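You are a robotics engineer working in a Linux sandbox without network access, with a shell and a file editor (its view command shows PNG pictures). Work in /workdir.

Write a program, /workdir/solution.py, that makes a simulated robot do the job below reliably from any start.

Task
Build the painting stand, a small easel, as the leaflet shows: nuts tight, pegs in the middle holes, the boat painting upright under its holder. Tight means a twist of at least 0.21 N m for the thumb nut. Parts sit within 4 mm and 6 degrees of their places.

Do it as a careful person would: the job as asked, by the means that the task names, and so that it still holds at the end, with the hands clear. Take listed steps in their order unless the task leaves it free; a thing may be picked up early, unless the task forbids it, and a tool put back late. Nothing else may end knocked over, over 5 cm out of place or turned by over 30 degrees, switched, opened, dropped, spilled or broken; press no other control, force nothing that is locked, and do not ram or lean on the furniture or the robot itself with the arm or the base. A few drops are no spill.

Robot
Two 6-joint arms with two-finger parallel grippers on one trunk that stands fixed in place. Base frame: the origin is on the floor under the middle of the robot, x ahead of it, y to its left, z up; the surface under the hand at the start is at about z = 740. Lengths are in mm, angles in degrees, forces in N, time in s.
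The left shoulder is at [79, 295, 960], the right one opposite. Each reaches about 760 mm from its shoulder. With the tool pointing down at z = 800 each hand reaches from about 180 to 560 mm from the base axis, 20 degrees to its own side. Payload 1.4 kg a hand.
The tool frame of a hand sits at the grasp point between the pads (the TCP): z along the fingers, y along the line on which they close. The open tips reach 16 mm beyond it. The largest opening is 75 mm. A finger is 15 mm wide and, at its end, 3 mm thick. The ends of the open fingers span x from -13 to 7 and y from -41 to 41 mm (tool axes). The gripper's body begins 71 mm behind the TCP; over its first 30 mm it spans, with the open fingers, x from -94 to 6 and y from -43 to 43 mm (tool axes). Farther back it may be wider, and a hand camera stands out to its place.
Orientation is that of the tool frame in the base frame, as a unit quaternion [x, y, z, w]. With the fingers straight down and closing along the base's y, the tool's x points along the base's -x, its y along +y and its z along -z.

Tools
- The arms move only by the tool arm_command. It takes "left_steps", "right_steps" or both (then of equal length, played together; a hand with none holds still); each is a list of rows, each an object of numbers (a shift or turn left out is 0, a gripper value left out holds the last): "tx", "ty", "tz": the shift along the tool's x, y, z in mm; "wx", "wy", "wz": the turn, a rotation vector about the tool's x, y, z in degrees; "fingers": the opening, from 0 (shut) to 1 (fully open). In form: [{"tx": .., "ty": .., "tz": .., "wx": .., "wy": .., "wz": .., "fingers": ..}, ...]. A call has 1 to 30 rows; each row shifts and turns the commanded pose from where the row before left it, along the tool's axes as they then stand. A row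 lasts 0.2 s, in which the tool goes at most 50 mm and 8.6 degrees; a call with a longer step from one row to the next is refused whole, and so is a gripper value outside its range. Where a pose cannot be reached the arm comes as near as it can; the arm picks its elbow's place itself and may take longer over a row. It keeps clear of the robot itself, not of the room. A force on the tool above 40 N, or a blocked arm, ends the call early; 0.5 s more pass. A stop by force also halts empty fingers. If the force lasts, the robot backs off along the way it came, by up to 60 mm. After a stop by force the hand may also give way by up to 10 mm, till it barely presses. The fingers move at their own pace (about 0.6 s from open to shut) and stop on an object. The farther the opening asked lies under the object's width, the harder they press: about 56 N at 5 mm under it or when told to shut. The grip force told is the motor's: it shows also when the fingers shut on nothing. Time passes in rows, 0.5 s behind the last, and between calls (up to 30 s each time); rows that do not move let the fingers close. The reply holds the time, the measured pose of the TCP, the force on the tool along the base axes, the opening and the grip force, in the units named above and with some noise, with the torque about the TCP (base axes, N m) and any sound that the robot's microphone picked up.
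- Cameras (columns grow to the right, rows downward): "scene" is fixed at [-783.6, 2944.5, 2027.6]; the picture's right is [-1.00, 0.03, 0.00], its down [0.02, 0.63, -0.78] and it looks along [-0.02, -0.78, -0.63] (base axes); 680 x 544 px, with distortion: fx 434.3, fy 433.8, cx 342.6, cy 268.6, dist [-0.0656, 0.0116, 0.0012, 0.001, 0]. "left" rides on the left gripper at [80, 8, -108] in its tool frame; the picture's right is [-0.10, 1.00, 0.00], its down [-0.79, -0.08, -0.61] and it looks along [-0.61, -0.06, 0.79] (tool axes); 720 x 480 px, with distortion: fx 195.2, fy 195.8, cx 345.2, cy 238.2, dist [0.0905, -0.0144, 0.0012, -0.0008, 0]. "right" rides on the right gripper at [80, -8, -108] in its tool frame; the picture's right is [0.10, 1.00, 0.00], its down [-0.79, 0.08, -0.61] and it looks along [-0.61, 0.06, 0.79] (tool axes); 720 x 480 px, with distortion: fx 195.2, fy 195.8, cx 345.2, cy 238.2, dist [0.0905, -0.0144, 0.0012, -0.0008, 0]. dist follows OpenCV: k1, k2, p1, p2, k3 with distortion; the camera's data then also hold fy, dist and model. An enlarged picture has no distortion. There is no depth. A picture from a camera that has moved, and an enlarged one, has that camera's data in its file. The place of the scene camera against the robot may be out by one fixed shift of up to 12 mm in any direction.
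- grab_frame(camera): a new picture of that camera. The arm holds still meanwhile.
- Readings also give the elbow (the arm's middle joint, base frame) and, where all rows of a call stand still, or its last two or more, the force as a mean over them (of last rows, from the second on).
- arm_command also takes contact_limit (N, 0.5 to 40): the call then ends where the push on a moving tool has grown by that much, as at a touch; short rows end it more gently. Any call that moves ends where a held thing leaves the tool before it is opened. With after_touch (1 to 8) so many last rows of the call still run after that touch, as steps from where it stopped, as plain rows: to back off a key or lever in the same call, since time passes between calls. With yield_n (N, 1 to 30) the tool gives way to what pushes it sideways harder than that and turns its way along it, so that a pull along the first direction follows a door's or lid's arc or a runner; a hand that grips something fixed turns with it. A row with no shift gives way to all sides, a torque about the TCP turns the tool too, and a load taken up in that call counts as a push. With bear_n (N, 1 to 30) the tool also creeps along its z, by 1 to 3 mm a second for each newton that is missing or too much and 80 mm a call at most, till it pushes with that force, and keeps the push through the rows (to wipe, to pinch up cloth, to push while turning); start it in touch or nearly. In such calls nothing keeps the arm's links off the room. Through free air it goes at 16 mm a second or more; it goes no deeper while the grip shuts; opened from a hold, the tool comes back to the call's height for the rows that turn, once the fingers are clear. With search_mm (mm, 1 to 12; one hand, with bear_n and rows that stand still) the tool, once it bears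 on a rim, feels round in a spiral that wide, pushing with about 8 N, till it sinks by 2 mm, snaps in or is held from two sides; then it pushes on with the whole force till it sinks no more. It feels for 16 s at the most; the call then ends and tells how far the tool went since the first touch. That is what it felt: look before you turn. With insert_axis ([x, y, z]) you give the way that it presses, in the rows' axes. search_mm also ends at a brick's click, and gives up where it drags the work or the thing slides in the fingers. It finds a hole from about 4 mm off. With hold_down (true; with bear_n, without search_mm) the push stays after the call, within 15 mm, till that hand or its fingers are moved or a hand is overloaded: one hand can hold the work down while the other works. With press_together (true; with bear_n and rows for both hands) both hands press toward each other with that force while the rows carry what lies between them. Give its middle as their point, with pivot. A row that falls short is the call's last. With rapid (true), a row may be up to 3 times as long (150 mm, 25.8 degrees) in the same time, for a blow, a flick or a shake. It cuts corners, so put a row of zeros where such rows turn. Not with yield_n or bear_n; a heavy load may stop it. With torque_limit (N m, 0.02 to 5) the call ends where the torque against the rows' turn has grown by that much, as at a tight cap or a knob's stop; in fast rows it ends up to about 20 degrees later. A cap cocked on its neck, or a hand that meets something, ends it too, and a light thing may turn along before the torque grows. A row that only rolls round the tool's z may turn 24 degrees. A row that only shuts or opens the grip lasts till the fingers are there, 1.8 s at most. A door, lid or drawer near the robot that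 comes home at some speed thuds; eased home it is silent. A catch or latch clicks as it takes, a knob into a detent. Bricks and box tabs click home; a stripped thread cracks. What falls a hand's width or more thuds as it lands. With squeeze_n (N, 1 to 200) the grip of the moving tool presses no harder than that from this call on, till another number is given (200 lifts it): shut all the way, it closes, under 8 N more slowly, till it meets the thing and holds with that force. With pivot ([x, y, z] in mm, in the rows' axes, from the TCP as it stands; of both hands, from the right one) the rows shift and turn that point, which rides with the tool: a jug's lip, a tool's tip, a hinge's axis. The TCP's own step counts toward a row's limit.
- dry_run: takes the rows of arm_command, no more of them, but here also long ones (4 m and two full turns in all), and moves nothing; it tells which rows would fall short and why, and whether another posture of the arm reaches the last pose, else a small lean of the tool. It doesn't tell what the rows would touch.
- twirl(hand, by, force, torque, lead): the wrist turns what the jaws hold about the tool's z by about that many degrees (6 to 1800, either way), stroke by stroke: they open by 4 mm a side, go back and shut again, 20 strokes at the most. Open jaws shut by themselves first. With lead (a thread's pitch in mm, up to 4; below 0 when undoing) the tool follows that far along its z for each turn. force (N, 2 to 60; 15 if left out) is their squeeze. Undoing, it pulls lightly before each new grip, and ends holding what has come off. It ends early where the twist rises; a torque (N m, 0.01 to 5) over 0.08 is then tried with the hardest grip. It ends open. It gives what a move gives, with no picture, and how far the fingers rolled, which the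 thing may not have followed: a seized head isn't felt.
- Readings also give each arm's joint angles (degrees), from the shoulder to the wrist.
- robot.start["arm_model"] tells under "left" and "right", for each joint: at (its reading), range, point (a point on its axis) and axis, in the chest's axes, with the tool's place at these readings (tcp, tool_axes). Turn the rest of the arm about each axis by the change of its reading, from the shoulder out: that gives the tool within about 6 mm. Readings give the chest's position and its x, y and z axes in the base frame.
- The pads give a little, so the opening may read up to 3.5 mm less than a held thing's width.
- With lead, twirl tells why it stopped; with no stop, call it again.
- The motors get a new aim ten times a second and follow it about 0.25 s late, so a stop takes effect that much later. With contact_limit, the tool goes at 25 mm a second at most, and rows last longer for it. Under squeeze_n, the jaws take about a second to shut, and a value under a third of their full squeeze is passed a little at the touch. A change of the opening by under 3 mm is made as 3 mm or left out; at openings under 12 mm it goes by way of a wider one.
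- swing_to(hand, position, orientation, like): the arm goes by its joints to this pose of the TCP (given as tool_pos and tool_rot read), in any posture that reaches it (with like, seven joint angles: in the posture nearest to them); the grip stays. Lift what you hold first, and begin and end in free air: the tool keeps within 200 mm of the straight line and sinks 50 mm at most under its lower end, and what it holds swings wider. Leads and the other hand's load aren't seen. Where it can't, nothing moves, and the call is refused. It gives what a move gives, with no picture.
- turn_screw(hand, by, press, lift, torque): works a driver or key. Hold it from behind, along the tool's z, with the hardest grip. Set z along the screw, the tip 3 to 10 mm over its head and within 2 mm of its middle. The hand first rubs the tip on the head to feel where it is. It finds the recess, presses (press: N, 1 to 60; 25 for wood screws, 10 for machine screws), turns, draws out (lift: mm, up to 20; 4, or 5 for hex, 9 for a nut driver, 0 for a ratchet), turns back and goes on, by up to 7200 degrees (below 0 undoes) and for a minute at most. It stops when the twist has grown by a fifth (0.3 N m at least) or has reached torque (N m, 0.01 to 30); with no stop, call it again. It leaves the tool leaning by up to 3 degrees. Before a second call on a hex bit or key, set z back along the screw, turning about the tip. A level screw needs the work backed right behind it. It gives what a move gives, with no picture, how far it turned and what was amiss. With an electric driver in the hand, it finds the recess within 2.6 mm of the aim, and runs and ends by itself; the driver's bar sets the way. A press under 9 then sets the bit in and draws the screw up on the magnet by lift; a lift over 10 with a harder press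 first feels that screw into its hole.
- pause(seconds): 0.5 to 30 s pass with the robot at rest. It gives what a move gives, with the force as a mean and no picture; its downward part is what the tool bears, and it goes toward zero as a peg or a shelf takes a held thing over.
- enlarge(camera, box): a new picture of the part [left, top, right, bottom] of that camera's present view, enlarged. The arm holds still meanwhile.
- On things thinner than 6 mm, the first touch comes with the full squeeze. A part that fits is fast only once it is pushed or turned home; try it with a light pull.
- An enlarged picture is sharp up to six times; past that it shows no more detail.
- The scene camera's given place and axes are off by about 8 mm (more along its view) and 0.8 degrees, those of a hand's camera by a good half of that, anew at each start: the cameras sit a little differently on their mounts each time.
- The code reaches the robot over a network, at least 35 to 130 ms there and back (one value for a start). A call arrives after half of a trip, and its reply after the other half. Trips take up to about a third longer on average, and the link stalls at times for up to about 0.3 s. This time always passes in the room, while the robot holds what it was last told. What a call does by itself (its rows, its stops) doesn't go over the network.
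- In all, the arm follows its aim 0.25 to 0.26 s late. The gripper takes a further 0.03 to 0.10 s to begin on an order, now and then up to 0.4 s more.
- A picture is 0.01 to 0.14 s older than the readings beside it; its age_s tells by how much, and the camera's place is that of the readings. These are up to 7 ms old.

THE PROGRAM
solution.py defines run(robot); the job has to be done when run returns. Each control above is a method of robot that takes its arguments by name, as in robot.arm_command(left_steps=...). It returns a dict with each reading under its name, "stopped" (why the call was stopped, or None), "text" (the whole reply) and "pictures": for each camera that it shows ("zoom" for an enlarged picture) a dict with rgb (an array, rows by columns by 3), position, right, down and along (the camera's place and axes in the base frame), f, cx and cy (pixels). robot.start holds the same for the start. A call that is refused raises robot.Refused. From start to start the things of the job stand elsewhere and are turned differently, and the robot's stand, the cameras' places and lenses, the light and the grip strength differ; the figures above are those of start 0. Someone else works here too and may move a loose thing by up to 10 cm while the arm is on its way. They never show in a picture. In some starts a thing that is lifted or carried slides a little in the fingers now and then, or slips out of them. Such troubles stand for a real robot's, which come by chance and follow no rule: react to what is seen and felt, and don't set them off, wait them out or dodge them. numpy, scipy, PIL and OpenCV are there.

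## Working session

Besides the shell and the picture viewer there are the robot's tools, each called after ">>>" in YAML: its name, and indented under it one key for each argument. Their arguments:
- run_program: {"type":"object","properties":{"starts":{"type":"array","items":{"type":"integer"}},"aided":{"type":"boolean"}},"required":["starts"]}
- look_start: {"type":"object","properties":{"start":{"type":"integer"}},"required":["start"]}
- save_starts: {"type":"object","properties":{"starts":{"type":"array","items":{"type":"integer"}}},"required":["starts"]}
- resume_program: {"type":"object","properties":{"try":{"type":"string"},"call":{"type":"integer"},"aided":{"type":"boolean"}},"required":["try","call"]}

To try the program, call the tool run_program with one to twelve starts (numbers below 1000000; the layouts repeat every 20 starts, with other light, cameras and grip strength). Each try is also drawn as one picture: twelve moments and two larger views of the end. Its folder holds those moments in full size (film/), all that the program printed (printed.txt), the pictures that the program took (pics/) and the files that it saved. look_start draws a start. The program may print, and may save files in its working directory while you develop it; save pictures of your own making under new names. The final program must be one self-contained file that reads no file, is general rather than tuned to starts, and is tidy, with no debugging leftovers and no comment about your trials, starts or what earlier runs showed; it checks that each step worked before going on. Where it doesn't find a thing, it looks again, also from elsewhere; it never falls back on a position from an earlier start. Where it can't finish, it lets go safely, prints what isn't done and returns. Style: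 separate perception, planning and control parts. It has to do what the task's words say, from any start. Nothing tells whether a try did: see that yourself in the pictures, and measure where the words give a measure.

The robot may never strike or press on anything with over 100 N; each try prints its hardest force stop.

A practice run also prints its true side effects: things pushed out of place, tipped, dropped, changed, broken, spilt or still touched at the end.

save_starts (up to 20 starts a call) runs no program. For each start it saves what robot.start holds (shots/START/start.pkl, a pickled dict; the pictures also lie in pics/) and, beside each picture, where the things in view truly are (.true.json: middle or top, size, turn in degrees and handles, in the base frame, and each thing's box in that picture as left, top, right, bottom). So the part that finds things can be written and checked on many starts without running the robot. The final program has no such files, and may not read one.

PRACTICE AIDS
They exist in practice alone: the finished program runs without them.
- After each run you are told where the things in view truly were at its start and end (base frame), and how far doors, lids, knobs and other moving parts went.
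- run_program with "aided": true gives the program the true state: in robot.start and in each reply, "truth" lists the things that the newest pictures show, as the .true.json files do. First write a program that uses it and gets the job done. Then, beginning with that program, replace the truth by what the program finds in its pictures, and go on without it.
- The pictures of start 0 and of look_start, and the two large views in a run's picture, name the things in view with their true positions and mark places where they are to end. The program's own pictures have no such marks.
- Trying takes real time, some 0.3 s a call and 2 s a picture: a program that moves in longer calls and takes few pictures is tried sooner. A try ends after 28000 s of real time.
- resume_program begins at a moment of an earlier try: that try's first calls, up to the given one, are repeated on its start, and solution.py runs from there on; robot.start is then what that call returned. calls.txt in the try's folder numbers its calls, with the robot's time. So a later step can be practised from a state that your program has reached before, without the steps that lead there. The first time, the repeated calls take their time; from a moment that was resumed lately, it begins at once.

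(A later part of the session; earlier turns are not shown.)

```bash
cd /workdir && cat src/70_hand.py src/80_skills.py src/90_job.py
```

```text
# =============================================================================
# Control: moving one hand
# =============================================================================

FIELD = np.array([(110.0, 0.0), (590.0, 400.0)])  # the part of a hand camera's picture that is of use


class Trouble(Exception):
    """A step cannot be finished as things stand."""


def read_pose(position, quaternion):
    pose = shift(*position)
    pose[:3, :3] = Rotation.from_quat(quaternion).as_matrix()
    return pose


def camera_pose(picture):
    return frame(picture["right"], picture["along"], picture["position"])


def eased(count):
    share = np.arange(1, count + 1) / count
    return share * share * (3 - 2 * share)


class Hand(Arm):
    """An arm that can be moved. q is the posture that it reads, aim the one that it was told."""

    LAG = 0.6                                     # degrees that friction leaves between the two

    def __init__(self, robot, name, at_rest):
        picture = robot.grab_frame(camera=name)["pictures"][name]
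        tool = read_pose(at_rest[name + "_tool_pos"], at_rest[name + "_tool_rot"])
        super().__init__(SIDE[name], inv(tool) @ camera_pose(picture))
        self.robot, self.name, self.lens = robot, name, View(picture, None)
        self.other = self.load = None
        self.read(at_rest)
        self.aim, self.opening, self.span = self.q, self.width, 0.0

    def read(self, reply):
        self.q = joints(self.side, read_pose(reply[self.name + "_tool_pos"], reply[self.name + "_tool_rot"]))
        self.width = reply[self.name + "_grip_width"]
        self.force = np.array(reply.get(self.name + "_mean force", reply[self.name + "_wrist_force"]))
        self.torque = np.array(reply[self.name + "_wrist_torque"])

    @property
    def holds(self):
        return self.load is not None and self.width > self.span - 3

    def rows(self, postures):
        poses = links(self.side, np.array([self.aim, *postures]))[-1]
        return [dict(zip(("tx", "ty", "tz", "wx", "wy", "wz"), to_step(step).tolist()))
                for step in inv(poses[:-1]) @ poses[1:]]

    def command(self, rows, **options):
        reply = self.robot.arm_command(**{self.name + "_steps": rows}, **options)
        self.read(reply)
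        self.other.read(reply)
        return reply

    def play(self, postures, opening=None, **options):
        """Aim at these postures, one a row. Returns why that was stopped, or None."""
        for first in range(0, len(postures), 30):
            part = postures[first:first + 30]
            rows = self.rows(part)
            if opening is not None:
                self.opening, rows[0]["fingers"] = opening, float(np.clip(opening / WIDEST, 0, 1))
            stopped = self.command(rows, **options)["stopped"]
            self.aim = self.q if stopped else part[-1]
            if stopped:
                return stopped
        return None

    def sweep(self, start, end):
        """The postures, one a row, of a smooth move by the joints."""
        poses = links(self.side, np.linspace(start, end, 9))[-1]
        rows = 8 * max(max(mm / 44, degrees / 7.8) for mm, degrees in map(gap, poses[:-1], poses[1:]))
        return start + np.outer(eased(math.ceil(1.5 * max(rows, np.abs(end - start).max() / 11)) + 1), end - start)

    def travel(self, path, opening=None):
        """Go through free air by these postures."""
        corners = [self.aim, *path]
        stopped = self.play(np.vstack([self.sweep(a, b) for a, b in zip(corners, corners[1:])]), opening)
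        self.aim = self.q + np.clip(self.aim - self.q, -self.LAG, self.LAG)
        return stopped

    def line(self, tool, stride=12.0, rest=0, **options):
        """Go straight to a true pose, by at most stride mm a row, and rest there for some rows."""
        start = self.tool()
        mm, degrees = gap(start, tool)
        count = math.ceil(1.5 * max(mm / stride, degrees / 6)) + (mm > 4)
        way = self.solve(np.array([blend(start, tool, share) for share in [*eased(max(count, 1)), *[1] * rest]]))
        if leeway(way).min() < 0:
            raise Trouble(f"the {self.name} hand cannot reach there")
        return self.play(way + self.aim - self.q, **options)

    def miss(self, tool, points, way=np.zeros(3)):
        """How far these points of the tool are off from where a true pose has them, across a way."""
        off = apply(self.tool(), points) - apply(tool, points)
        return np.linalg.norm(off - np.outer(off @ way, way), axis=1).max()

    def glide(self, tool, points, way, stages, within=0.6, tries=6):
        """Come up to a true pose against a way, stopping at these distances from it, so that friction
        stays on one side of the joints; then nudge the hand till these points of it are in line."""
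        for out in stages:
            self.line(shift(*way * out) @ tool)
        for _ in range(tries):
            if self.miss(tool, points, way) < within:
                break
            self.line(blend(self.tool(), shift(*way * stages[-1]) @ tool, 0.7))

    def wiggle(self, way, radius):
        """Keep pushing, and go twice round a circle across a way, with a little twist about it."""
        tool, phase = self.tool(), np.linspace(0, 4 * np.pi, 21)[1:]
        size = radius * np.minimum(1, 2 * np.sin(phase / 4))
        circle = shift(size * np.cos(phase), size * np.sin(phase)) @ turn(Z, 0.4 * size * np.sin(1.5 * phase))
        self.play(self.solve(about(frame(np.roll(way, 1), way, apply(tool, PAD)), circle) @ tool) + self.aim - self.q)

    def relax(self):
        """Stop pushing on whatever is touched."""
        lead = self.aim - self.q
        self.play(self.sweep(self.aim, self.aim - lead + np.clip(lead, -0.3, 0.3)))

    def grip(self, opening, **options):
        return self.play([self.aim] * 2, opening, **options)

    def picture(self, box):
        """An enlarged picture, placed by what is known of the arm's errors."""
        picture = self.robot.enlarge(camera=self.name, box=[float(edge) for edge in box])["pictures"]["zoom"]
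        self.q = joints(self.side, camera_pose(picture) @ inv(self.seat))
        return Shot(picture, self, (self, self.other))

    def picture_of(self, points, border=15.0):
        """An enlarged picture of what lies this near to these points."""
        self.lens.pose = self.tool() @ self.mount()
        pixels = self.lens.project(np.vstack([points + border * way for way in (X, Y, Z, -X, -Y, -Z)]))
        pixels = np.clip(pixels, *FIELD)
        size = np.maximum(np.ptp(pixels, axis=0), (150, 110))
        middle = np.clip((pixels.min(0) + pixels.max(0)) / 2, FIELD[0] + size / 2, FIELD[1] - size / 2)
        return self.picture(np.r_[middle - size / 2, middle + size / 2])


# =============================================================================
# Control: looking, taking and laying down
# =============================================================================

FINGER_BOX, WIDE_BOX = (200, 170, 490, 330), (130, 0, 570, 290)
PARKED = ((270, 400, 1000), 8, 0)
SURVEY = [PARKED, ((420, 380, 1050), 0, 27), ((400, 130, 1050), -12, 25), ((290, 110, 1015), -22, 14), ((260, 170, 1000), -8, -2)]
PATCHES = [np.array((x, y)) for x in (270, 460, 640) for y in range(-480, 481, 240)]


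def stance(hand, position, yaw, pitch):
    """The posture for a tool pose that is given for the left hand, mirrored for the right one."""
    return joints(hand.side, tool_pose(np.multiply(position, (1, hand.side, 1)), hand.side * yaw, pitch))


class Worker:
    """Both hands, with what they know of the table."""

    def __init__(self, robot):
        self.robot = robot
        at_rest = robot.pause(seconds=1.0)
        self.hands = [Hand(robot, name, at_rest) for name in SIDE]
        self.hands[0].other, self.hands[1].other = self.hands[::-1]
        self.scene = Scene(self.hands)
        self.rng = np.random.default_rng(0)

    def space(self, hand):
        return Space(hand, self.scene.bodies(but=(hand.load,)), load_points(hand))

    def go(self, hand, q, opening=None):
        """Bring a hand to a posture round all that is known; the other one makes way if it has to."""
        narrow = min(hand.width, WIDEST if opening is None else opening)
        if Space(hand, []).room(q, narrow)[0] < MARGIN and hand.other.load is None:
            self.park(hand.other)
        path = self.space(hand).path(hand.q, q, narrow, self.rng)
        if path is None:
            raise Trouble(f"the {hand.name} hand has no free way")
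        if hand.travel(path, opening if opening == narrow else None):
            raise Trouble(f"the {hand.name} hand met something on its way")
        if opening is not None and opening > narrow:
            hand.grip(opening)

    def park(self, hand):
        q = stance(hand, *PARKED)
        if np.abs(q - hand.q).max() > 3:
            path = self.space(hand).path(hand.q, q, hand.width, self.rng)
            if path is None or hand.travel(path):
                raise Trouble(f"the {hand.name} hand cannot get clear")

    def survey(self):
        """Look the table over from well above it; find the kit and learn the arms' errors."""
        for hand in self.hands:
            self.scene.see_fingers(hand.picture(FINGER_BOX))
        for hand in sorted(self.hands, key=lambda hand: -abs(hand.tool()[1, 3])):
            hand.travel([stance(hand, *PARKED)])
        shots = []
        for aside in ((0, 0, 0), (-30, 50, 0), (10, -50, 0)):
            for hand in self.hands:
                for position, yaw, pitch in SURVEY:
                    hand.travel([stance(hand, np.add(position, aside), yaw, pitch)])
                    shots.append(hand.picture(WIDE_BOX))
                hand.travel([stance(hand, *PARKED)])
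            if self.scene.find_base(shots):
                return self.scene.find_rest(shots)
        raise Trouble("the base is not to be seen")

    def view(self, hand, points, **wishes):
        """Go where the hand's camera sees these points, and take a picture."""
        blinds = self.scene.bodies() + [(shape, hand.other.tool()) for shape in gripper(round(hand.other.width))]
        space = self.space(hand)
        for q in space.viewpoints(points, blinds=blinds, **wishes)[:4]:
            path = space.path(hand.q, q, hand.width, self.rng)
            if path is not None:
                if hand.travel(path):
                    raise Trouble(f"the {hand.name} hand met something on its way")
                return hand.picture_of(points, 35)
        return None

    def search(self, thing):
        """Look for a lost thing from new viewpoints: where it was last, and then all over the table."""
        last, shots = thing.middle[:2], []
        for spot in [last, last, *sorted(PATCHES, key=lambda spot: np.linalg.norm(spot - last))]:
            hand, middle = self.hands[int(spot[1] < 0)], np.r_[spot, TABLE + 5]
            self.park(hand.other)
            shot = self.view(hand, middle + ring(70 + thing.shape.size.max() / 3, 8), distance=290,
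                             unlike=[unit(shot.pose[:3, 3] - middle) for shot in shots[-1:]])
            if shot:
                shot.blinds = [(tall.shape, tall.pose) for tall in self.scene.things if tall.corners[:, 2].max() > TABLE + 50]
                shots.append(shot)
                if len(shots) > 1 and self.scene.find_lost(thing, shots):
                    return
        raise Trouble(f"the {thing.kind.name} is not to be found")

    def confirm(self, hand, thing):
        """Make sure, from where the hand is, that a thing lies on the table where it is believed to."""
        shot = hand.picture_of(thing.corners)
        self.scene.loosen(thing, doubt((2.5, 2.5, 1), (0.3, 0.3, 2), inv(thing.pose) @ shift(*thing.middle)))
        if not (self.scene.sight(shot, thing) and self.scene.lies_there(shot, thing)):
            self.scene.lose(thing)
            raise Trouble(f"the {thing.kind.name} is not where it was")

    def seize(self, move):
        """Go in from just before a thing, and shut the fingers on it."""
        hand, thing = move.hand, move.thing
        tool = thing.pose @ move.pick
        hand.glide(tool, [PAD], unit(Z - tool[:3, 2]), (18, 5, 0), within=1.0, tries=2)
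        hand.grip(0, squeeze_n=200)
        if not -5 < hand.width - move.width < 3:
            hand.grip(move.opening)
            raise Trouble(f"the grip on the {thing.kind.name} is amiss")
        slid = (inv(tool) @ hand.tool())[:3, 3] * (1, 0, 1)
        hold = inv(move.tool @ shift(*slid))
        self.scene.put(thing, hold, doubt((1.2, 0.4, 1.2), (1, 2, 1), inv(hold) @ shift(*PAD)), hand)
        hand.load, hand.span = thing, hand.width

    def take(self, move):
        hand, thing = move.hand, move.thing
        self.park(hand.other)
        self.go(hand, hand.solve(backed(thing.pose @ move.pick, 45)), move.opening)
        self.confirm(hand, thing)
        self.seize(move)
        hand.line(raised(hand.tool(), 45))
        self.check_hold(hand)

    def check_hold(self, hand):
        """Make sure that the load is still held, and see how it sits in the fingers."""
        thing = hand.load
        if not hand.holds:
            raise Trouble(f"the {thing.kind.name} has slipped out of the fingers")
        self.scene.loosen(thing, in_fingers(thing, 2.5, 3))
        return self.scene.sight(hand.picture_of(thing.corners), thing)

    def release(self, hand, wider=11):
        """Open the fingers; the load stays where it is believed to be."""
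        thing = hand.load
        self.scene.put(thing, thing.pose, doubt(2.5, 2.5, shift(*thing.shape.middle)))
        hand.load = None
        hand.grip(min(hand.span + wider, WIDEST))

    def lay_down(self, hand, pose):
        thing = hand.load
        self.go(hand, hand.solve(raised(pose, 40) @ inv(thing.place.pose)))
        self.check_hold(hand)
        tool = pose @ inv(thing.place.pose)
        hand.glide(tool, [PAD], Z, (15, 6), tries=0)
        hand.line(raised(tool, -2), 4)
        hand.relax()
        self.release(hand, 16)
        hand.line(backed(hand.tool(), 45))
        self.scene.put(thing, pose, on_table(pose, 3, 3))
        self.confirm(hand, thing)

    def put_away(self, hand):
        """Lay the load down on any free spot, whichever way up the grasp allows."""
        thing = hand.load
        space = Space(hand, self.scene.bodies(but=(thing,)), other=False)
        for rest in thing.kind.rests[bool(thing.kind.raised):]:
            poses = [pose @ same for pose, _ in stops_for(self.scene, thing, rest) for same in thing.kind.alike]
            (merit,), (best,) = Goal(poses).merit(space, inv(thing.place.pose)[None], [hand.span])
            if np.isfinite(merit):
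                return self.lay_down(hand, poses[best])
        raise Trouble(f"there is no spot for the {thing.kind.name}")

    def drag(self, thing):
        """Draw a thing along the table with shut fingers, to where it is easier to take."""
        plan = drags(self.scene, self.hands, thing)
        if plan is None:
            raise Trouble(f"no grasp brings the {thing.kind.name} to its place")
        hand, touch, way = plan
        self.park(hand.other)
        self.go(hand, hand.solve(raised(thing.pose @ touch, 30)), 0)
        self.confirm(hand, thing)
        hand.glide(thing.pose @ touch, [PAD], Z, (12, 4), within=1.5, tries=2)
        pressed = raised(thing.pose @ touch, -4)
        hand.line(pressed, 3)
        hand.line(shift(*way) @ hand.tool(), 6)
        hand.line(raised(hand.tool(), 35))
        pose = shift(*way) @ thing.pose
        self.scene.put(thing, pose, on_table(pose, 8, 6))
        self.confirm(hand, thing)

    def fetch(self, things, goal):
        """Take one of these things so that it can be brought to the goal. If need be,
        it is first drawn nearer or laid down once more. Returns the move that is under way."""
        for _ in range(6):
            move = next_move(self.scene, self.hands, things, goal)
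            if np.isfinite(move.merit):
                self.take(move)
                if move.last:
                    return move
                self.lay_down(move.hand, move.pose)
                things = [move.thing]
            else:
                self.drag(min(things, key=lambda thing: thing.middle[0]))
        raise Trouble(f"no grasp brings the {things[0].kind.name} to its place")

    def stand_back(self):
        """Empty the hands and bring them clear."""
        for hand in self.hands:
            hand.relax()
            if hand.holds:
                self.put_away(hand)
            elif hand.load:
                self.scene.lose(hand.load)
                hand.load = None
            self.park(hand)


# =============================================================================
# The job
# =============================================================================

def persist(builder, step, remedy, attempts):
    """Do a step, with a remedy after each trouble. Returns whether it got done."""
    for attempt in range(attempts):
        try:
            if attempt or builder.scene.lost:
                remedy()
            step()
            return True
        except (Trouble, builder.robot.Refused) as trouble:
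            print("Trouble:", trouble)
    return False


def run(robot):
    builder = Builder(robot)
    steps = [("finding the parts", builder.survey), ("base", builder.set_up),
             *((name, functools.partial(builder.fit, seat)) for name, seat in SEATS.items())]
    while steps and persist(builder, steps[0][1], builder.recover, 7):
        steps.pop(0)
    if not persist(builder, builder.stand_back, lambda: None, 3):
        print("The hands could not be brought clear.")
    print("Not done: " + ", ".join(name for name, _ in steps) if steps else "The stand is built.")
```

```bash
cd /workdir && cat src/20_kit.py src/30_arm.py src/64_steps.py dev/harness.py dev/t10.py dev/off.py
```

```text
# =============================================================================
# The kit. A part's x is the easel's width, its -y the front and its z is up.
# =============================================================================

TABLE = 740.0
BEAM = shift(0, -9.3, 65.4) @ turn(X, -8)        # the top of the base's beam; the easel's own axes
FRONT = turn(X, 90)                              # a face that looks to the front
DOWN = turn(Y, 180)
SPAN, SOCKET_DEPTH = 100.0, 40.0


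def stick(width, depth, levels):
    """A bar along z; levels are (z, how much narrower it is there on each side)."""
    return Solid(np.vstack([oblong(width - 2 * less, depth - 2 * less) + z * Z for z, less in levels]))


def both(solid):
    return [solid, Solid(solid.corners * (-1, 1, 1), solid.tone)]


BASE = Shape(
    [*both(box((85, 115), (-110, 110), (3, 19.7))),
     box((-85, 85), (-102.9, -75.2), (6, 16.8), "dark"), box((-85, 85), (70.2, 100.5), (5.1, 16.4)),
     box((-125, 125), (-20.2, 20.2), (-51.5, 0), at=BEAM)],
    [(oblong(24, 18), BEAM @ shift(-SPAN, -0.5)), (oblong(24, 18), BEAM @ shift(SPAN, -0.5)),
     (oblong(30, 12), BEAM @ shift(0, -0.5))])
UPRIGHT = Shape([stick(24, 18, [(0, 1.5), (2.5, 0), (190, 0)]), rod(2.9, (190, 211), "steel", 12)],
                [(ring(4.1, 12), shift(0, -9, z) @ FRONT) for z in (50, 75, 100)])
RAIL = Shape([box((-118, 118), (-12, 12), (0, 14))],
             [(ring(4.7, 12), shift(x, 0, 14)) for x in (-SPAN, SPAN)] + [(oblong(30.5, 13.6), shift(z=14))])
NUT = Shape([rod(14, (4, 14), "brass", 20), rod(8, (0, 4), "brass", 12)], [(ring(3, 12), shift(z=14))])
MAST = Shape([stick(30, 12, [(0, 3), (6, 0), (304, 0), (310, 3)])])
PEG = Shape([rod(10, (0, 11.6)), rod(6.1, (11.6, 58)), rod(4.1, (58, 75), sides=12)])
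LEDGE = Shape([box((-125, 125), (-22, 22), (8, 20)), box((-125, 125), (-22, -17), (20, 29), "dark"),
               box((-125, 125), (-5.8, -1), (20, 23.7)),
               *both(box((81.7, 92.8), (-21, 14.7), (0, 8))), *both(box((107.5, 119), (-21, 14.7), (0, 8)))])
PAINTING = Shape([box((-65, 65), (-8, 8), (0, 180), "canvas")])
HOLDER = Shape([box((-28, 28), (-26, 26), (7, 22.6)), box((-28, 28), (-26, -21), (0, 7), "dark"),
                box((-28, 28), (21, 26), (0, 7))], [(oblong(31, 12.6), shift(0, 11, 22.6))])
PEG_REST = Shape([box((-50, 50), (-18, 18), (0, 11.5), "dark"),
                  *(rib for x in (21.4, 36.6) for rib in both(box((x, x + 3), (-18, 18), (11.5, 17.8), "dark")))])
PAINTING_REST = Shape([box((-50, 50), (-40, 40), (0, 5.5), "dark"),
                       *(box((-50, 50), (9.5 * s, 20.5 * s), (5.5, 30), "dark") for s in (-1, 1))])
LEAFLET = Shape([Solid([(x, y, z) for x in (-210, 210) for y, z in ((-96, 0), (38, 265), (96, 0))], "paper")])

LYING = turn(X, -90)                             # the length along y, the front up
ROUND = [turn(Z, angle) for angle in range(0, 360, 30)]
RACKED = [shift(x, -32.3, 18) @ LYING for x in (-30.5, 30.5)]


class Kind:
    """A sort of part: its shape, the turns in which it can rest on the table, the poses that bring
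    it onto itself, and the height of the rest on which it comes, if any."""

    def __init__(self, name, shape, turns=(np.eye(4),), alike=(np.eye(4),), raised=0.0):
        self.name, self.shape, self.alike, self.raised = name, shape, list(alike), raised
        self.rests = []
        for turned in turns:
            corners = apply(turned, shape.corners)
            self.rests.append(shift(*-(corners.min(0) + np.ptp(corners, axis=0) * (0.5, 0.5, 0))) @ turned)
        self.rests[0] = shift(z=raised) @ self.rests[0]

    def period(self, rest):
        """After what turn on the table it looks the same again."""
        turns = [about(rest, same) for same in self.alike]
        return min(round(heading(T[:3, 0])) % 360 or 360 for T in turns if T[2, 2] > 0.99)


def lying(*rolls):
    return [LYING @ turn(Z, roll) for roll in rolls]


KINDS = {kind.name: kind for kind in (
    Kind("base", BASE),
    Kind("leaflet", LEAFLET),
    Kind("painting", PAINTING, [np.eye(4)] * 2, raised=6),
    Kind("painting rest", PAINTING_REST, alike=ROUND[::6]),
    Kind("mast", MAST, lying(0, 90), [a @ b for a in ROUND[::6] for b in (np.eye(4), shift(z=310) @ DOWN)]),
    Kind("ledge", LEDGE, [turn(X, angle) for angle in (0, 90, -90, 170)]),
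    Kind("rail", RAIL, [turn(X, 0), turn(X, 90)], ROUND[::6]),
    Kind("upright", UPRIGHT, lying(0, 180, 90, -90)),
    Kind("holder", HOLDER, [turn(X, 0), DOWN, turn(X, 90), turn(X, -90), turn(Y, 90), turn(Y, -90)]),
    Kind("peg rack", PEG_REST.joined(PEG, RACKED[0]).joined(PEG, RACKED[1])),
    Kind("peg rest", PEG_REST, alike=ROUND[::6]),
    Kind("peg", PEG, [LYING, turn(X, -95.3)], ROUND, raised=8),
    Kind("nut", NUT, [turn(X, 0), DOWN], ROUND))}


# =============================================================================
# The robot's build
# =============================================================================

SIDE = {"left": 1, "right": -1}
LIMITS = np.array([[-148, -88, 26, -88, 2, -118], [173, 118, 175, 88, 178, 118]], float)
UPPER_ARM, FOREARM, WRIST, HAND = 264.0, (245.0, 60.0), 74.0, (44.0, 166.3)
REACHES = np.array([8.0, 8, 7, 4.5, 4, 3])        # mm that the hand moves for a degree of each joint
WIDEST = 75.0
PAD = np.array([-1.0, 0.0, 8.0])                 # the middle of the pads, in the tool frame
TRUNK = Shape([box((-300, 162), (-440, 440), (790, 859), "robot"), box((-80, 60), (-60, 60), (859, 1800), "robot"),
               *(box((15, 108), (y - 45, y + 45), (859, 1000), "robot") for y in (-300, 300))])

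# Balls (x, y, z, radius) that cover the upper arm, forearm, wrist, palm, gripper and one finger.
LINK_BALLS = [np.array(balls, float) for balls in (
    [(0, 0, 150, 48), (0, 0, 210, 48), (0, 0, 264, 54)],
    [(x, 0, 60, 44) for x in (35, 90, 140, 190)] + [(245, 0, 60, 50)],
    [(0, 0, -35, 40), (50, 0, -25, 40), (62, 0, -74, 42)],
    [(0, 0, 0, 40)],
    [(x, y, -82, 22) for x in (-78, -55, -33, -10) for y in (-27, 0, 27)]
    + [(-44, 0, -110, 35), (-44, 0, -138, 35), (10, 0, -124, 22), (45, 0, -124, 24), (86, 0, -121, 30)])]
ARM_BALLS, BODY_BALLS = 8, sum(map(len, LINK_BALLS))
FINGER_BALLS = np.array([
    (5.5, 1.2, 14.5, 1.5), (1, 1.2, 14.5, 1.5), (-4, 1.2, 14.5, 1.5), (5, 2, 7, 2), (-3, 2, 7, 2), (-10, 2, 7, 2),
    (4, 2.5, -2, 3), (-7, 2.5, -2, 3), (-17, 2.5, -2, 3), (3, 4, -12, 4), (-11, 4, -12, 4), (-25, 4, -13, 4),
    (0, 7, -25, 7), (-20, 7, -25, 7), (-40, 7, -27, 7), (-4, 11, -41, 11), (-30, 11, -41, 11), (-57, 11, -43, 11),
    (-7, 15, -57, 15), (-32, 15, -57, 15), (-57, 15, -57, 15), (-83, 15, -58, 14)])


def tool_pose(position, yaw=0.0, pitch=0.0, roll=0.0):
    """A hand that points down, raised by pitch toward the heading yaw, and rolled."""
    return shift(*position) @ turn(Z, yaw) @ turn(Y, -np.asarray(pitch)) @ DOWN @ turn(Z, roll)


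def links(side, q):
    """The frames of shoulder, elbow, wrist, palm and TCP at these six joint angles."""
    q = np.moveaxis(q, -1, 0)
    shoulder = shift(60, 300 * side, 960) @ turn(Z, -side * q[0]) @ shift(20) @ turn(Y, q[1])
    elbow = shoulder @ shift(z=UPPER_ARM) @ turn(Y, q[2] - 90)
    wrist = elbow @ shift(FOREARM[0], 0, FOREARM[1]) @ turn(Y, q[3] - 90)
    palm = wrist @ shift(z=-WRIST) @ turn(X, side * (q[4] - 90))
    return shoulder, elbow, wrist, palm, palm @ turn(Z, side * q[5]) @ (shift(-HAND[0], 0, -HAND[1]) @ DOWN)


def joints(side, tool):
    """The joint angles, elbow up, that give this pose of the TCP; beyond reach the elbow is straight."""
    palm = apply(tool, (-HAND[0], 0, -HAND[1])) - (60, 300 * side, 960)
    yaw = np.arctan2(palm[..., 1], palm[..., 0])
    turned = turn(Z, -np.degrees(yaw)) @ tool
    pitch = np.arctan2(turned[..., 0, 2], -turned[..., 2, 2])
    sway = np.arcsin(np.clip(turned[..., 1, 2], -1, 1))
    far = np.hypot(palm[..., 0], palm[..., 1]) - 20 - WRIST * np.sin(pitch)
    high = palm[..., 2] + WRIST * np.cos(pitch)
    a, b = UPPER_ARM, math.hypot(*FOREARM)
    c = np.clip(np.hypot(far, high), 30, a + b - 1e-6)
    lift = np.arctan2(far, high) - np.arccos((a * a + c * c - b * b) / (2 * a * c))
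    bend = np.pi - np.arccos((a * a + b * b - c * c) / (2 * a * b)) + math.atan2(FOREARM[1], FOREARM[0])
    roll = np.arctan2(turned[..., 1, 0], turned[..., 1, 1])
    return np.degrees(np.stack([-side * yaw, lift, bend, np.pi - pitch - lift - bend,
                                np.pi / 2 + side * sway, -side * roll], -1))


def leeway(q):
    """Degrees between a posture and the nearest joint limit or the stretched elbow."""
    return np.minimum(q - LIMITS[0], LIMITS[1] - q).min(-1)


def balls(frames, opening, load=np.zeros((0, 3))):
    """Centres and radii of balls that cover an arm and the points of its load (tool frame)."""
    tool, sets = frames[-1], list(zip(frames, LINK_BALLS))
    sets += [(tool @ shift(y=s * np.asarray(opening) / 2), FINGER_BALLS * (1, s, 1, 1)) for s in (-1, 1)]
    sets.append((tool, np.c_[load, np.zeros(len(load))]))
    return np.concatenate([apply(T, own[:, :3]) for T, own in sets], -2), np.concatenate([own[:, 3] for _, own in sets])


@functools.lru_cache(maxsize=None)
def gripper(opening):
    """The shapes of the two fingers and of the gripper's body, in the tool frame."""
    sections = [(16, -5, 0, 2.1), (-9.5, -24.5, 0, 6), (-48, -75, 2.6, 21.2)]
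    rims = [[(x, opening / 2 + y, z) for x in (back, 7) for y in (inner, outer)] for z, back, inner, outer in sections]
    fingers = [Solid(np.array(a + b) * (1, s, 1), "robot") for a, b in zip(rims, rims[1:]) for s in (-1, 1)]
    slides = [box((-95, 9), (s * opening / 2, s * (opening / 2 + 29)), (-66, -45), "robot") for s in (-1, 1)]
    return Shape(fingers), Shape([*slides, box((-94, 9), (-45, 45), (-88, -56), "robot"),
                                  box((-74, -14), (-30, 30), (-200, -88), "robot")])


# =============================================================================
# Planning: where each part belongs, in the easel's own axes
# =============================================================================

class Seat:
    """A part's place on the easel. It goes in against the way, pushed with up to force. The points in
    tips lead; they meet the easel when the part is still as far out as depths tells. A loose part is only
    laid on, coming from the front. A part that is screwed on gets its first twist as it comes, and stays
    out by what the thread has yet to draw."""

    def __init__(self, kind, pose, way, tips, depths, force, loose=False, leans=(0,), twist=0, thread=0.0):
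        self.kind, self.pose, self.way = KINDS[kind], BEAM @ pose, BEAM[:3, :3] @ way
        self.tips, self.depths, self.force = apply(self.pose, np.reshape(tips, (-1, 3))), depths, force
        self.loose, self.leans, self.twist, self.thread = loose, leans, twist, thread
        self.entry = self.way * (depths[0] + 12) - 12 * loose * BEAM[:3, 1]

    def goal(self, easel):
        poses = [easel @ self.pose @ turn(X, lean) @ same for lean in self.leans for same in self.kind.alike]
        merits = np.repeat(-0.1 * np.abs(self.leans), len(self.kind.alike))
        return Goal(poses, easel[:3, :3] @ self.entry, merits, self.twist)

    def out(self, mm):
        return shift(*self.way * mm)


UPRIGHT_TOP = 190 - SOCKET_DEPTH
HOLE = 75 - SOCKET_DEPTH
ENDS = [(-SPAN, 0, 0), (SPAN, 0, 0)]
SIDES = {"left": -SPAN, "right": SPAN}
SEATS = {
    **{f"{side} upright": Seat("upright", shift(x, -0.5, -SOCKET_DEPTH), Z, (0, 0, 0), [SOCKET_DEPTH], 11) for side, x in SIDES.items()},
    "rail": Seat("rail", shift(0, -0.5, UPRIGHT_TOP), Z, ENDS, [21], 6),
    **{f"{side} nut": Seat("nut", shift(x, -0.5, UPRIGHT_TOP + 14), Z, (0, 0, 0), [7], 4, twist=60, thread=5.7) for side, x in SIDES.items()},
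    "mast": Seat("mast", shift(0, -0.5, -SOCKET_DEPTH), Z, (0, 0, 0), [UPRIGHT_TOP + 14 + SOCKET_DEPTH, SOCKET_DEPTH], 11),
    **{f"{side} peg": Seat("peg", shift(x, -67.5, HOLE) @ LYING, -Y, 75 * Z, [17], 8) for side, x in SIDES.items()},
    "ledge": Seat("ledge", shift(0, -32.5, HOLE - 1.9), Z, ENDS, [12], 3, loose=True, leans=(0, 4, 8)),
    "painting": Seat("painting", shift(0, -20.5, HOLE + 18.1), Z, [(-65, 0, 0), (65, 0, 0)], [9], 3, loose=True),
    "holder": Seat("holder", shift(0, -11.5, HOLE + 191.1), Z, (0, 11, 7), [37], 6)}


# ---------------------------------------------------------------- dev harness
import pickle, glob, time, os, io
np.set_printoptions(precision=1, suppress=True, linewidth=170)
_G = globals()
class Proxy:
    def __init__(s, robot):
        s._r, s.n, s.start, s.Refused, s.t, s.truth, s.last = robot, 0, robot.start, robot.Refused, robot.start.get('time_s'), None, None
    def __getattr__(s, name):
        def call(**k):
            s.n += 1
            r = getattr(s._r, name)(**k); s.last = r
            s.t = r.get('time_s', s.t)
            if r.get('truth'): s.truth = r['truth']
            if r.get('stopped'): print(f'  [{s.n}] stopped:', str(r['stopped'])[:160])
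            return r
        return call
def _ids():
    d = {id(v): ('g', k) for k, v in _G.items() if (isinstance(v, type) and v.__module__ == Proxy.__module__) or isinstance(v, Shape)}
    d.update({id(v): ('k', k) for k, v in KINDS.items()}); d.update({id(v): ('s', k) for k, v in SEATS.items()})
    return d
def dump(obj, f):
    ids = _ids()
    class P(pickle.Pickler):
        def persistent_id(s, o): return ('r', 0) if type(o) is Proxy else ids.get(id(o))
    with open(f, 'wb') as h: P(h).dump(obj)
def undump(f, robot=None):
    class U(pickle.Unpickler):
        def persistent_load(s, p): return robot if p[0] == 'r' else {'g': _G, 'k': KINDS, 's': SEATS}[p[0]][p[1]]
    with open(f, 'rb') as h: return U(h).load()
def cp(w, name):
    r = w.robot.pause(seconds=0.5)
    dump((w, w.robot.n, name), f"cp_{r['time_s']:.1f}_{r['left_tool_pos'][0]:.1f}.pkl"); print(f'CP {name} call={w.robot.n} t={r["time_s"]:.0f}')
def resume(robot):
    R = Proxy(robot)
    if not R.start.get('time_s'): return R, None, None
    def key(f):
        t, x = map(float, os.path.basename(f)[3:-4].split('_'))
        return (round(abs(t - R.start['time_s']) / 1.5) + round(abs(x - R.start['left_tool_pos'][0]) / 3), -os.path.getmtime(f))
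    f = min(glob.glob("/workdir/runs/*/cp_*.pkl"), key=key); print('resume', f[14:], key(f)[0])
    w, R.n, name = undump(f, R)
    for h in w.hands: h.read(R.start)
    return R, w, name
def overlay(shot, items, f):
    im = np.ascontiguousarray(shot.rgb[..., ::-1]).copy()
    for (shape, pose, others), c in zip(items, ((0, 255, 0), (255, 0, 255), (255, 255, 0))):
        o = Outline(shot, shape, pose, others)
        for p, t in zip(o.pixels, o.along):
            cv2.line(im, tuple(((p - t * 1.2) * 16).astype(int)), tuple(((p + t * 1.2) * 16).astype(int)), c, 1, cv2.LINE_AA, 4)
    cv2.imwrite(f, im)
VERB = [1]; _k = [0]
_fit = Scene.fit; _sight = Scene.sight; _upd = Estimator.update; LOG = []
def _f(s, shot, thing, *a):
    f = _fit(s, shot, thing, *a); _fs.append((thing, thing.place.pose_in(shot), f)); return f
_fs = []; _sur = [0]
def _u(e, shot, fits):
    _sur[0] = _upd(e, shot, fits); return _sur[0]
def _s(s, shot, *things, **k):
    _fs.clear(); _sur[0] = -1; shot.refresh(); cam = shot.pose; ok = _sight(s, shot, *things, **k)
    if VERB[0]:
        _k[0] += 1; o = f"  s{_k[0]} {shot.arm.name[0]}"; items = []
        for thing, before, f in _fs:
            d = to_step(inv(before @ shift(*thing.shape.middle)) @ f.pose @ shift(*thing.shape.middle))
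            o += f" {thing.kind.name}{'*' if thing.place.carrier else ''} {f.found:.2f}/{f.count} {d}"
            items.append((thing.shape, shot.pose @ inv(cam) @ f.pose, shot.grippers + [(o.shape, o.place.pose_in(shot)) for o in s.things if o is not thing]))
        print(o, f'x{_sur[0]:.0f}', '' if ok else 'NO'); overlay(shot, items, f's{_k[0]}.jpg')
    return ok
Scene.fit, Scene.sight, Estimator.update = _f, _s, _u
_agree = Chart.score
def _sc(s, *a):
    v = _agree(s, *a)
    if VERB[0] and v < 0.75: print(f'  colours {v:.2f}')
    return v
Chart.score = _sc
def quiet(fn):
    def f(*a, **k):
        v = VERB[0]; VERB[0] = 0
        try: return fn(*a, **k)
        finally: VERB[0] = v
    return f
Worker.survey = quiet(Worker.survey)
_take = Worker.take
def _t(w, move):
    thing = move.thing; T = thing.pose @ move.pick
    print(f'[{w.robot.n}] take {thing.kind.name} {move.hand.name} m={move.merit:.1f} last={move.last} at {T[:3,3].round()} z={(T[:3,2]*10).round()} w={move.width} skew={gap(move.pick,move.tool)[1]:.0f}')
    _take(w, move)
    if VERB[0]: print('  width', move.hand.width)
Worker.take = _t
def _tell(cls, name):
    fn = getattr(cls, name)
    def f(w, *a, **k):
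        print(f'[{w.robot.n}] {name}', *[x.kind.name + str(x.middle.round()) for x in a if isinstance(x, Thing)]); return fn(w, *a, **k)
    setattr(cls, name, f)
for _n in ('search', 'drag', 'put_away'): _tell(Worker, _n)
_play = Hand.play
def _p(h, *a, **k):
    r = _play(h, *a, **k)
    with open('lead.txt', 'a') as f: print(h.side, *h.q.round(2), *(h.aim - h.q).round(2), *h.force, *h.torque, int('left_mean force' in h.robot.last), file=f)
    return r
Hand.play = _p
import traceback
def job(robot, skip=(), loud=(), until=None, verb=1):
    R, w, name = resume(robot)
    w = w or Builder(R)
    steps = [("survey", w.survey), ("base", w.set_up), *((n, functools.partial(w.fit, s)) for n, s in SEATS.items())]
    if name: steps = steps[[n for n, _ in steps].index(name) + 1:]
    for n, step in steps:
        if n in skip: continue
        VERB[0] = 2 if n in loud else verb
        if not persist(w, step, w.recover, 5): print('NOT DONE', n); break
        if n == 'survey': print([(t.kind.name, *t.middle[:2].round().astype(int).tolist()) for t in w.scene.things], 'lost', [t.kind.name for t in w.scene.lost]) if verb else 0
        cp(w, n)
        if n == until: return
    else: print('BUILT')
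    persist(w, w.stand_back, lambda: None, 3)
def run(robot): job(robot, loud=list(SEATS), until='left upright')
import sys; sys.path.insert(0,'/workdir')
exec(open('/workdir/lib.py').read()+open('/workdir/dev/harness.py').read())
def ld(f):
    import pickle
    class U(pickle.Unpickler):
        def persistent_load(s,p): return None if p[0]=='r' else {'g':globals(),'k':KINDS,'s':SEATS}[p[0]][p[1]]
        def find_class(s,m,n): return globals()[n] if m in('solution','__main__','program') else super().find_class(m,n)
    return U(open(glob.glob('/workdir/runs/'+f)[0],'rb')).load()
```

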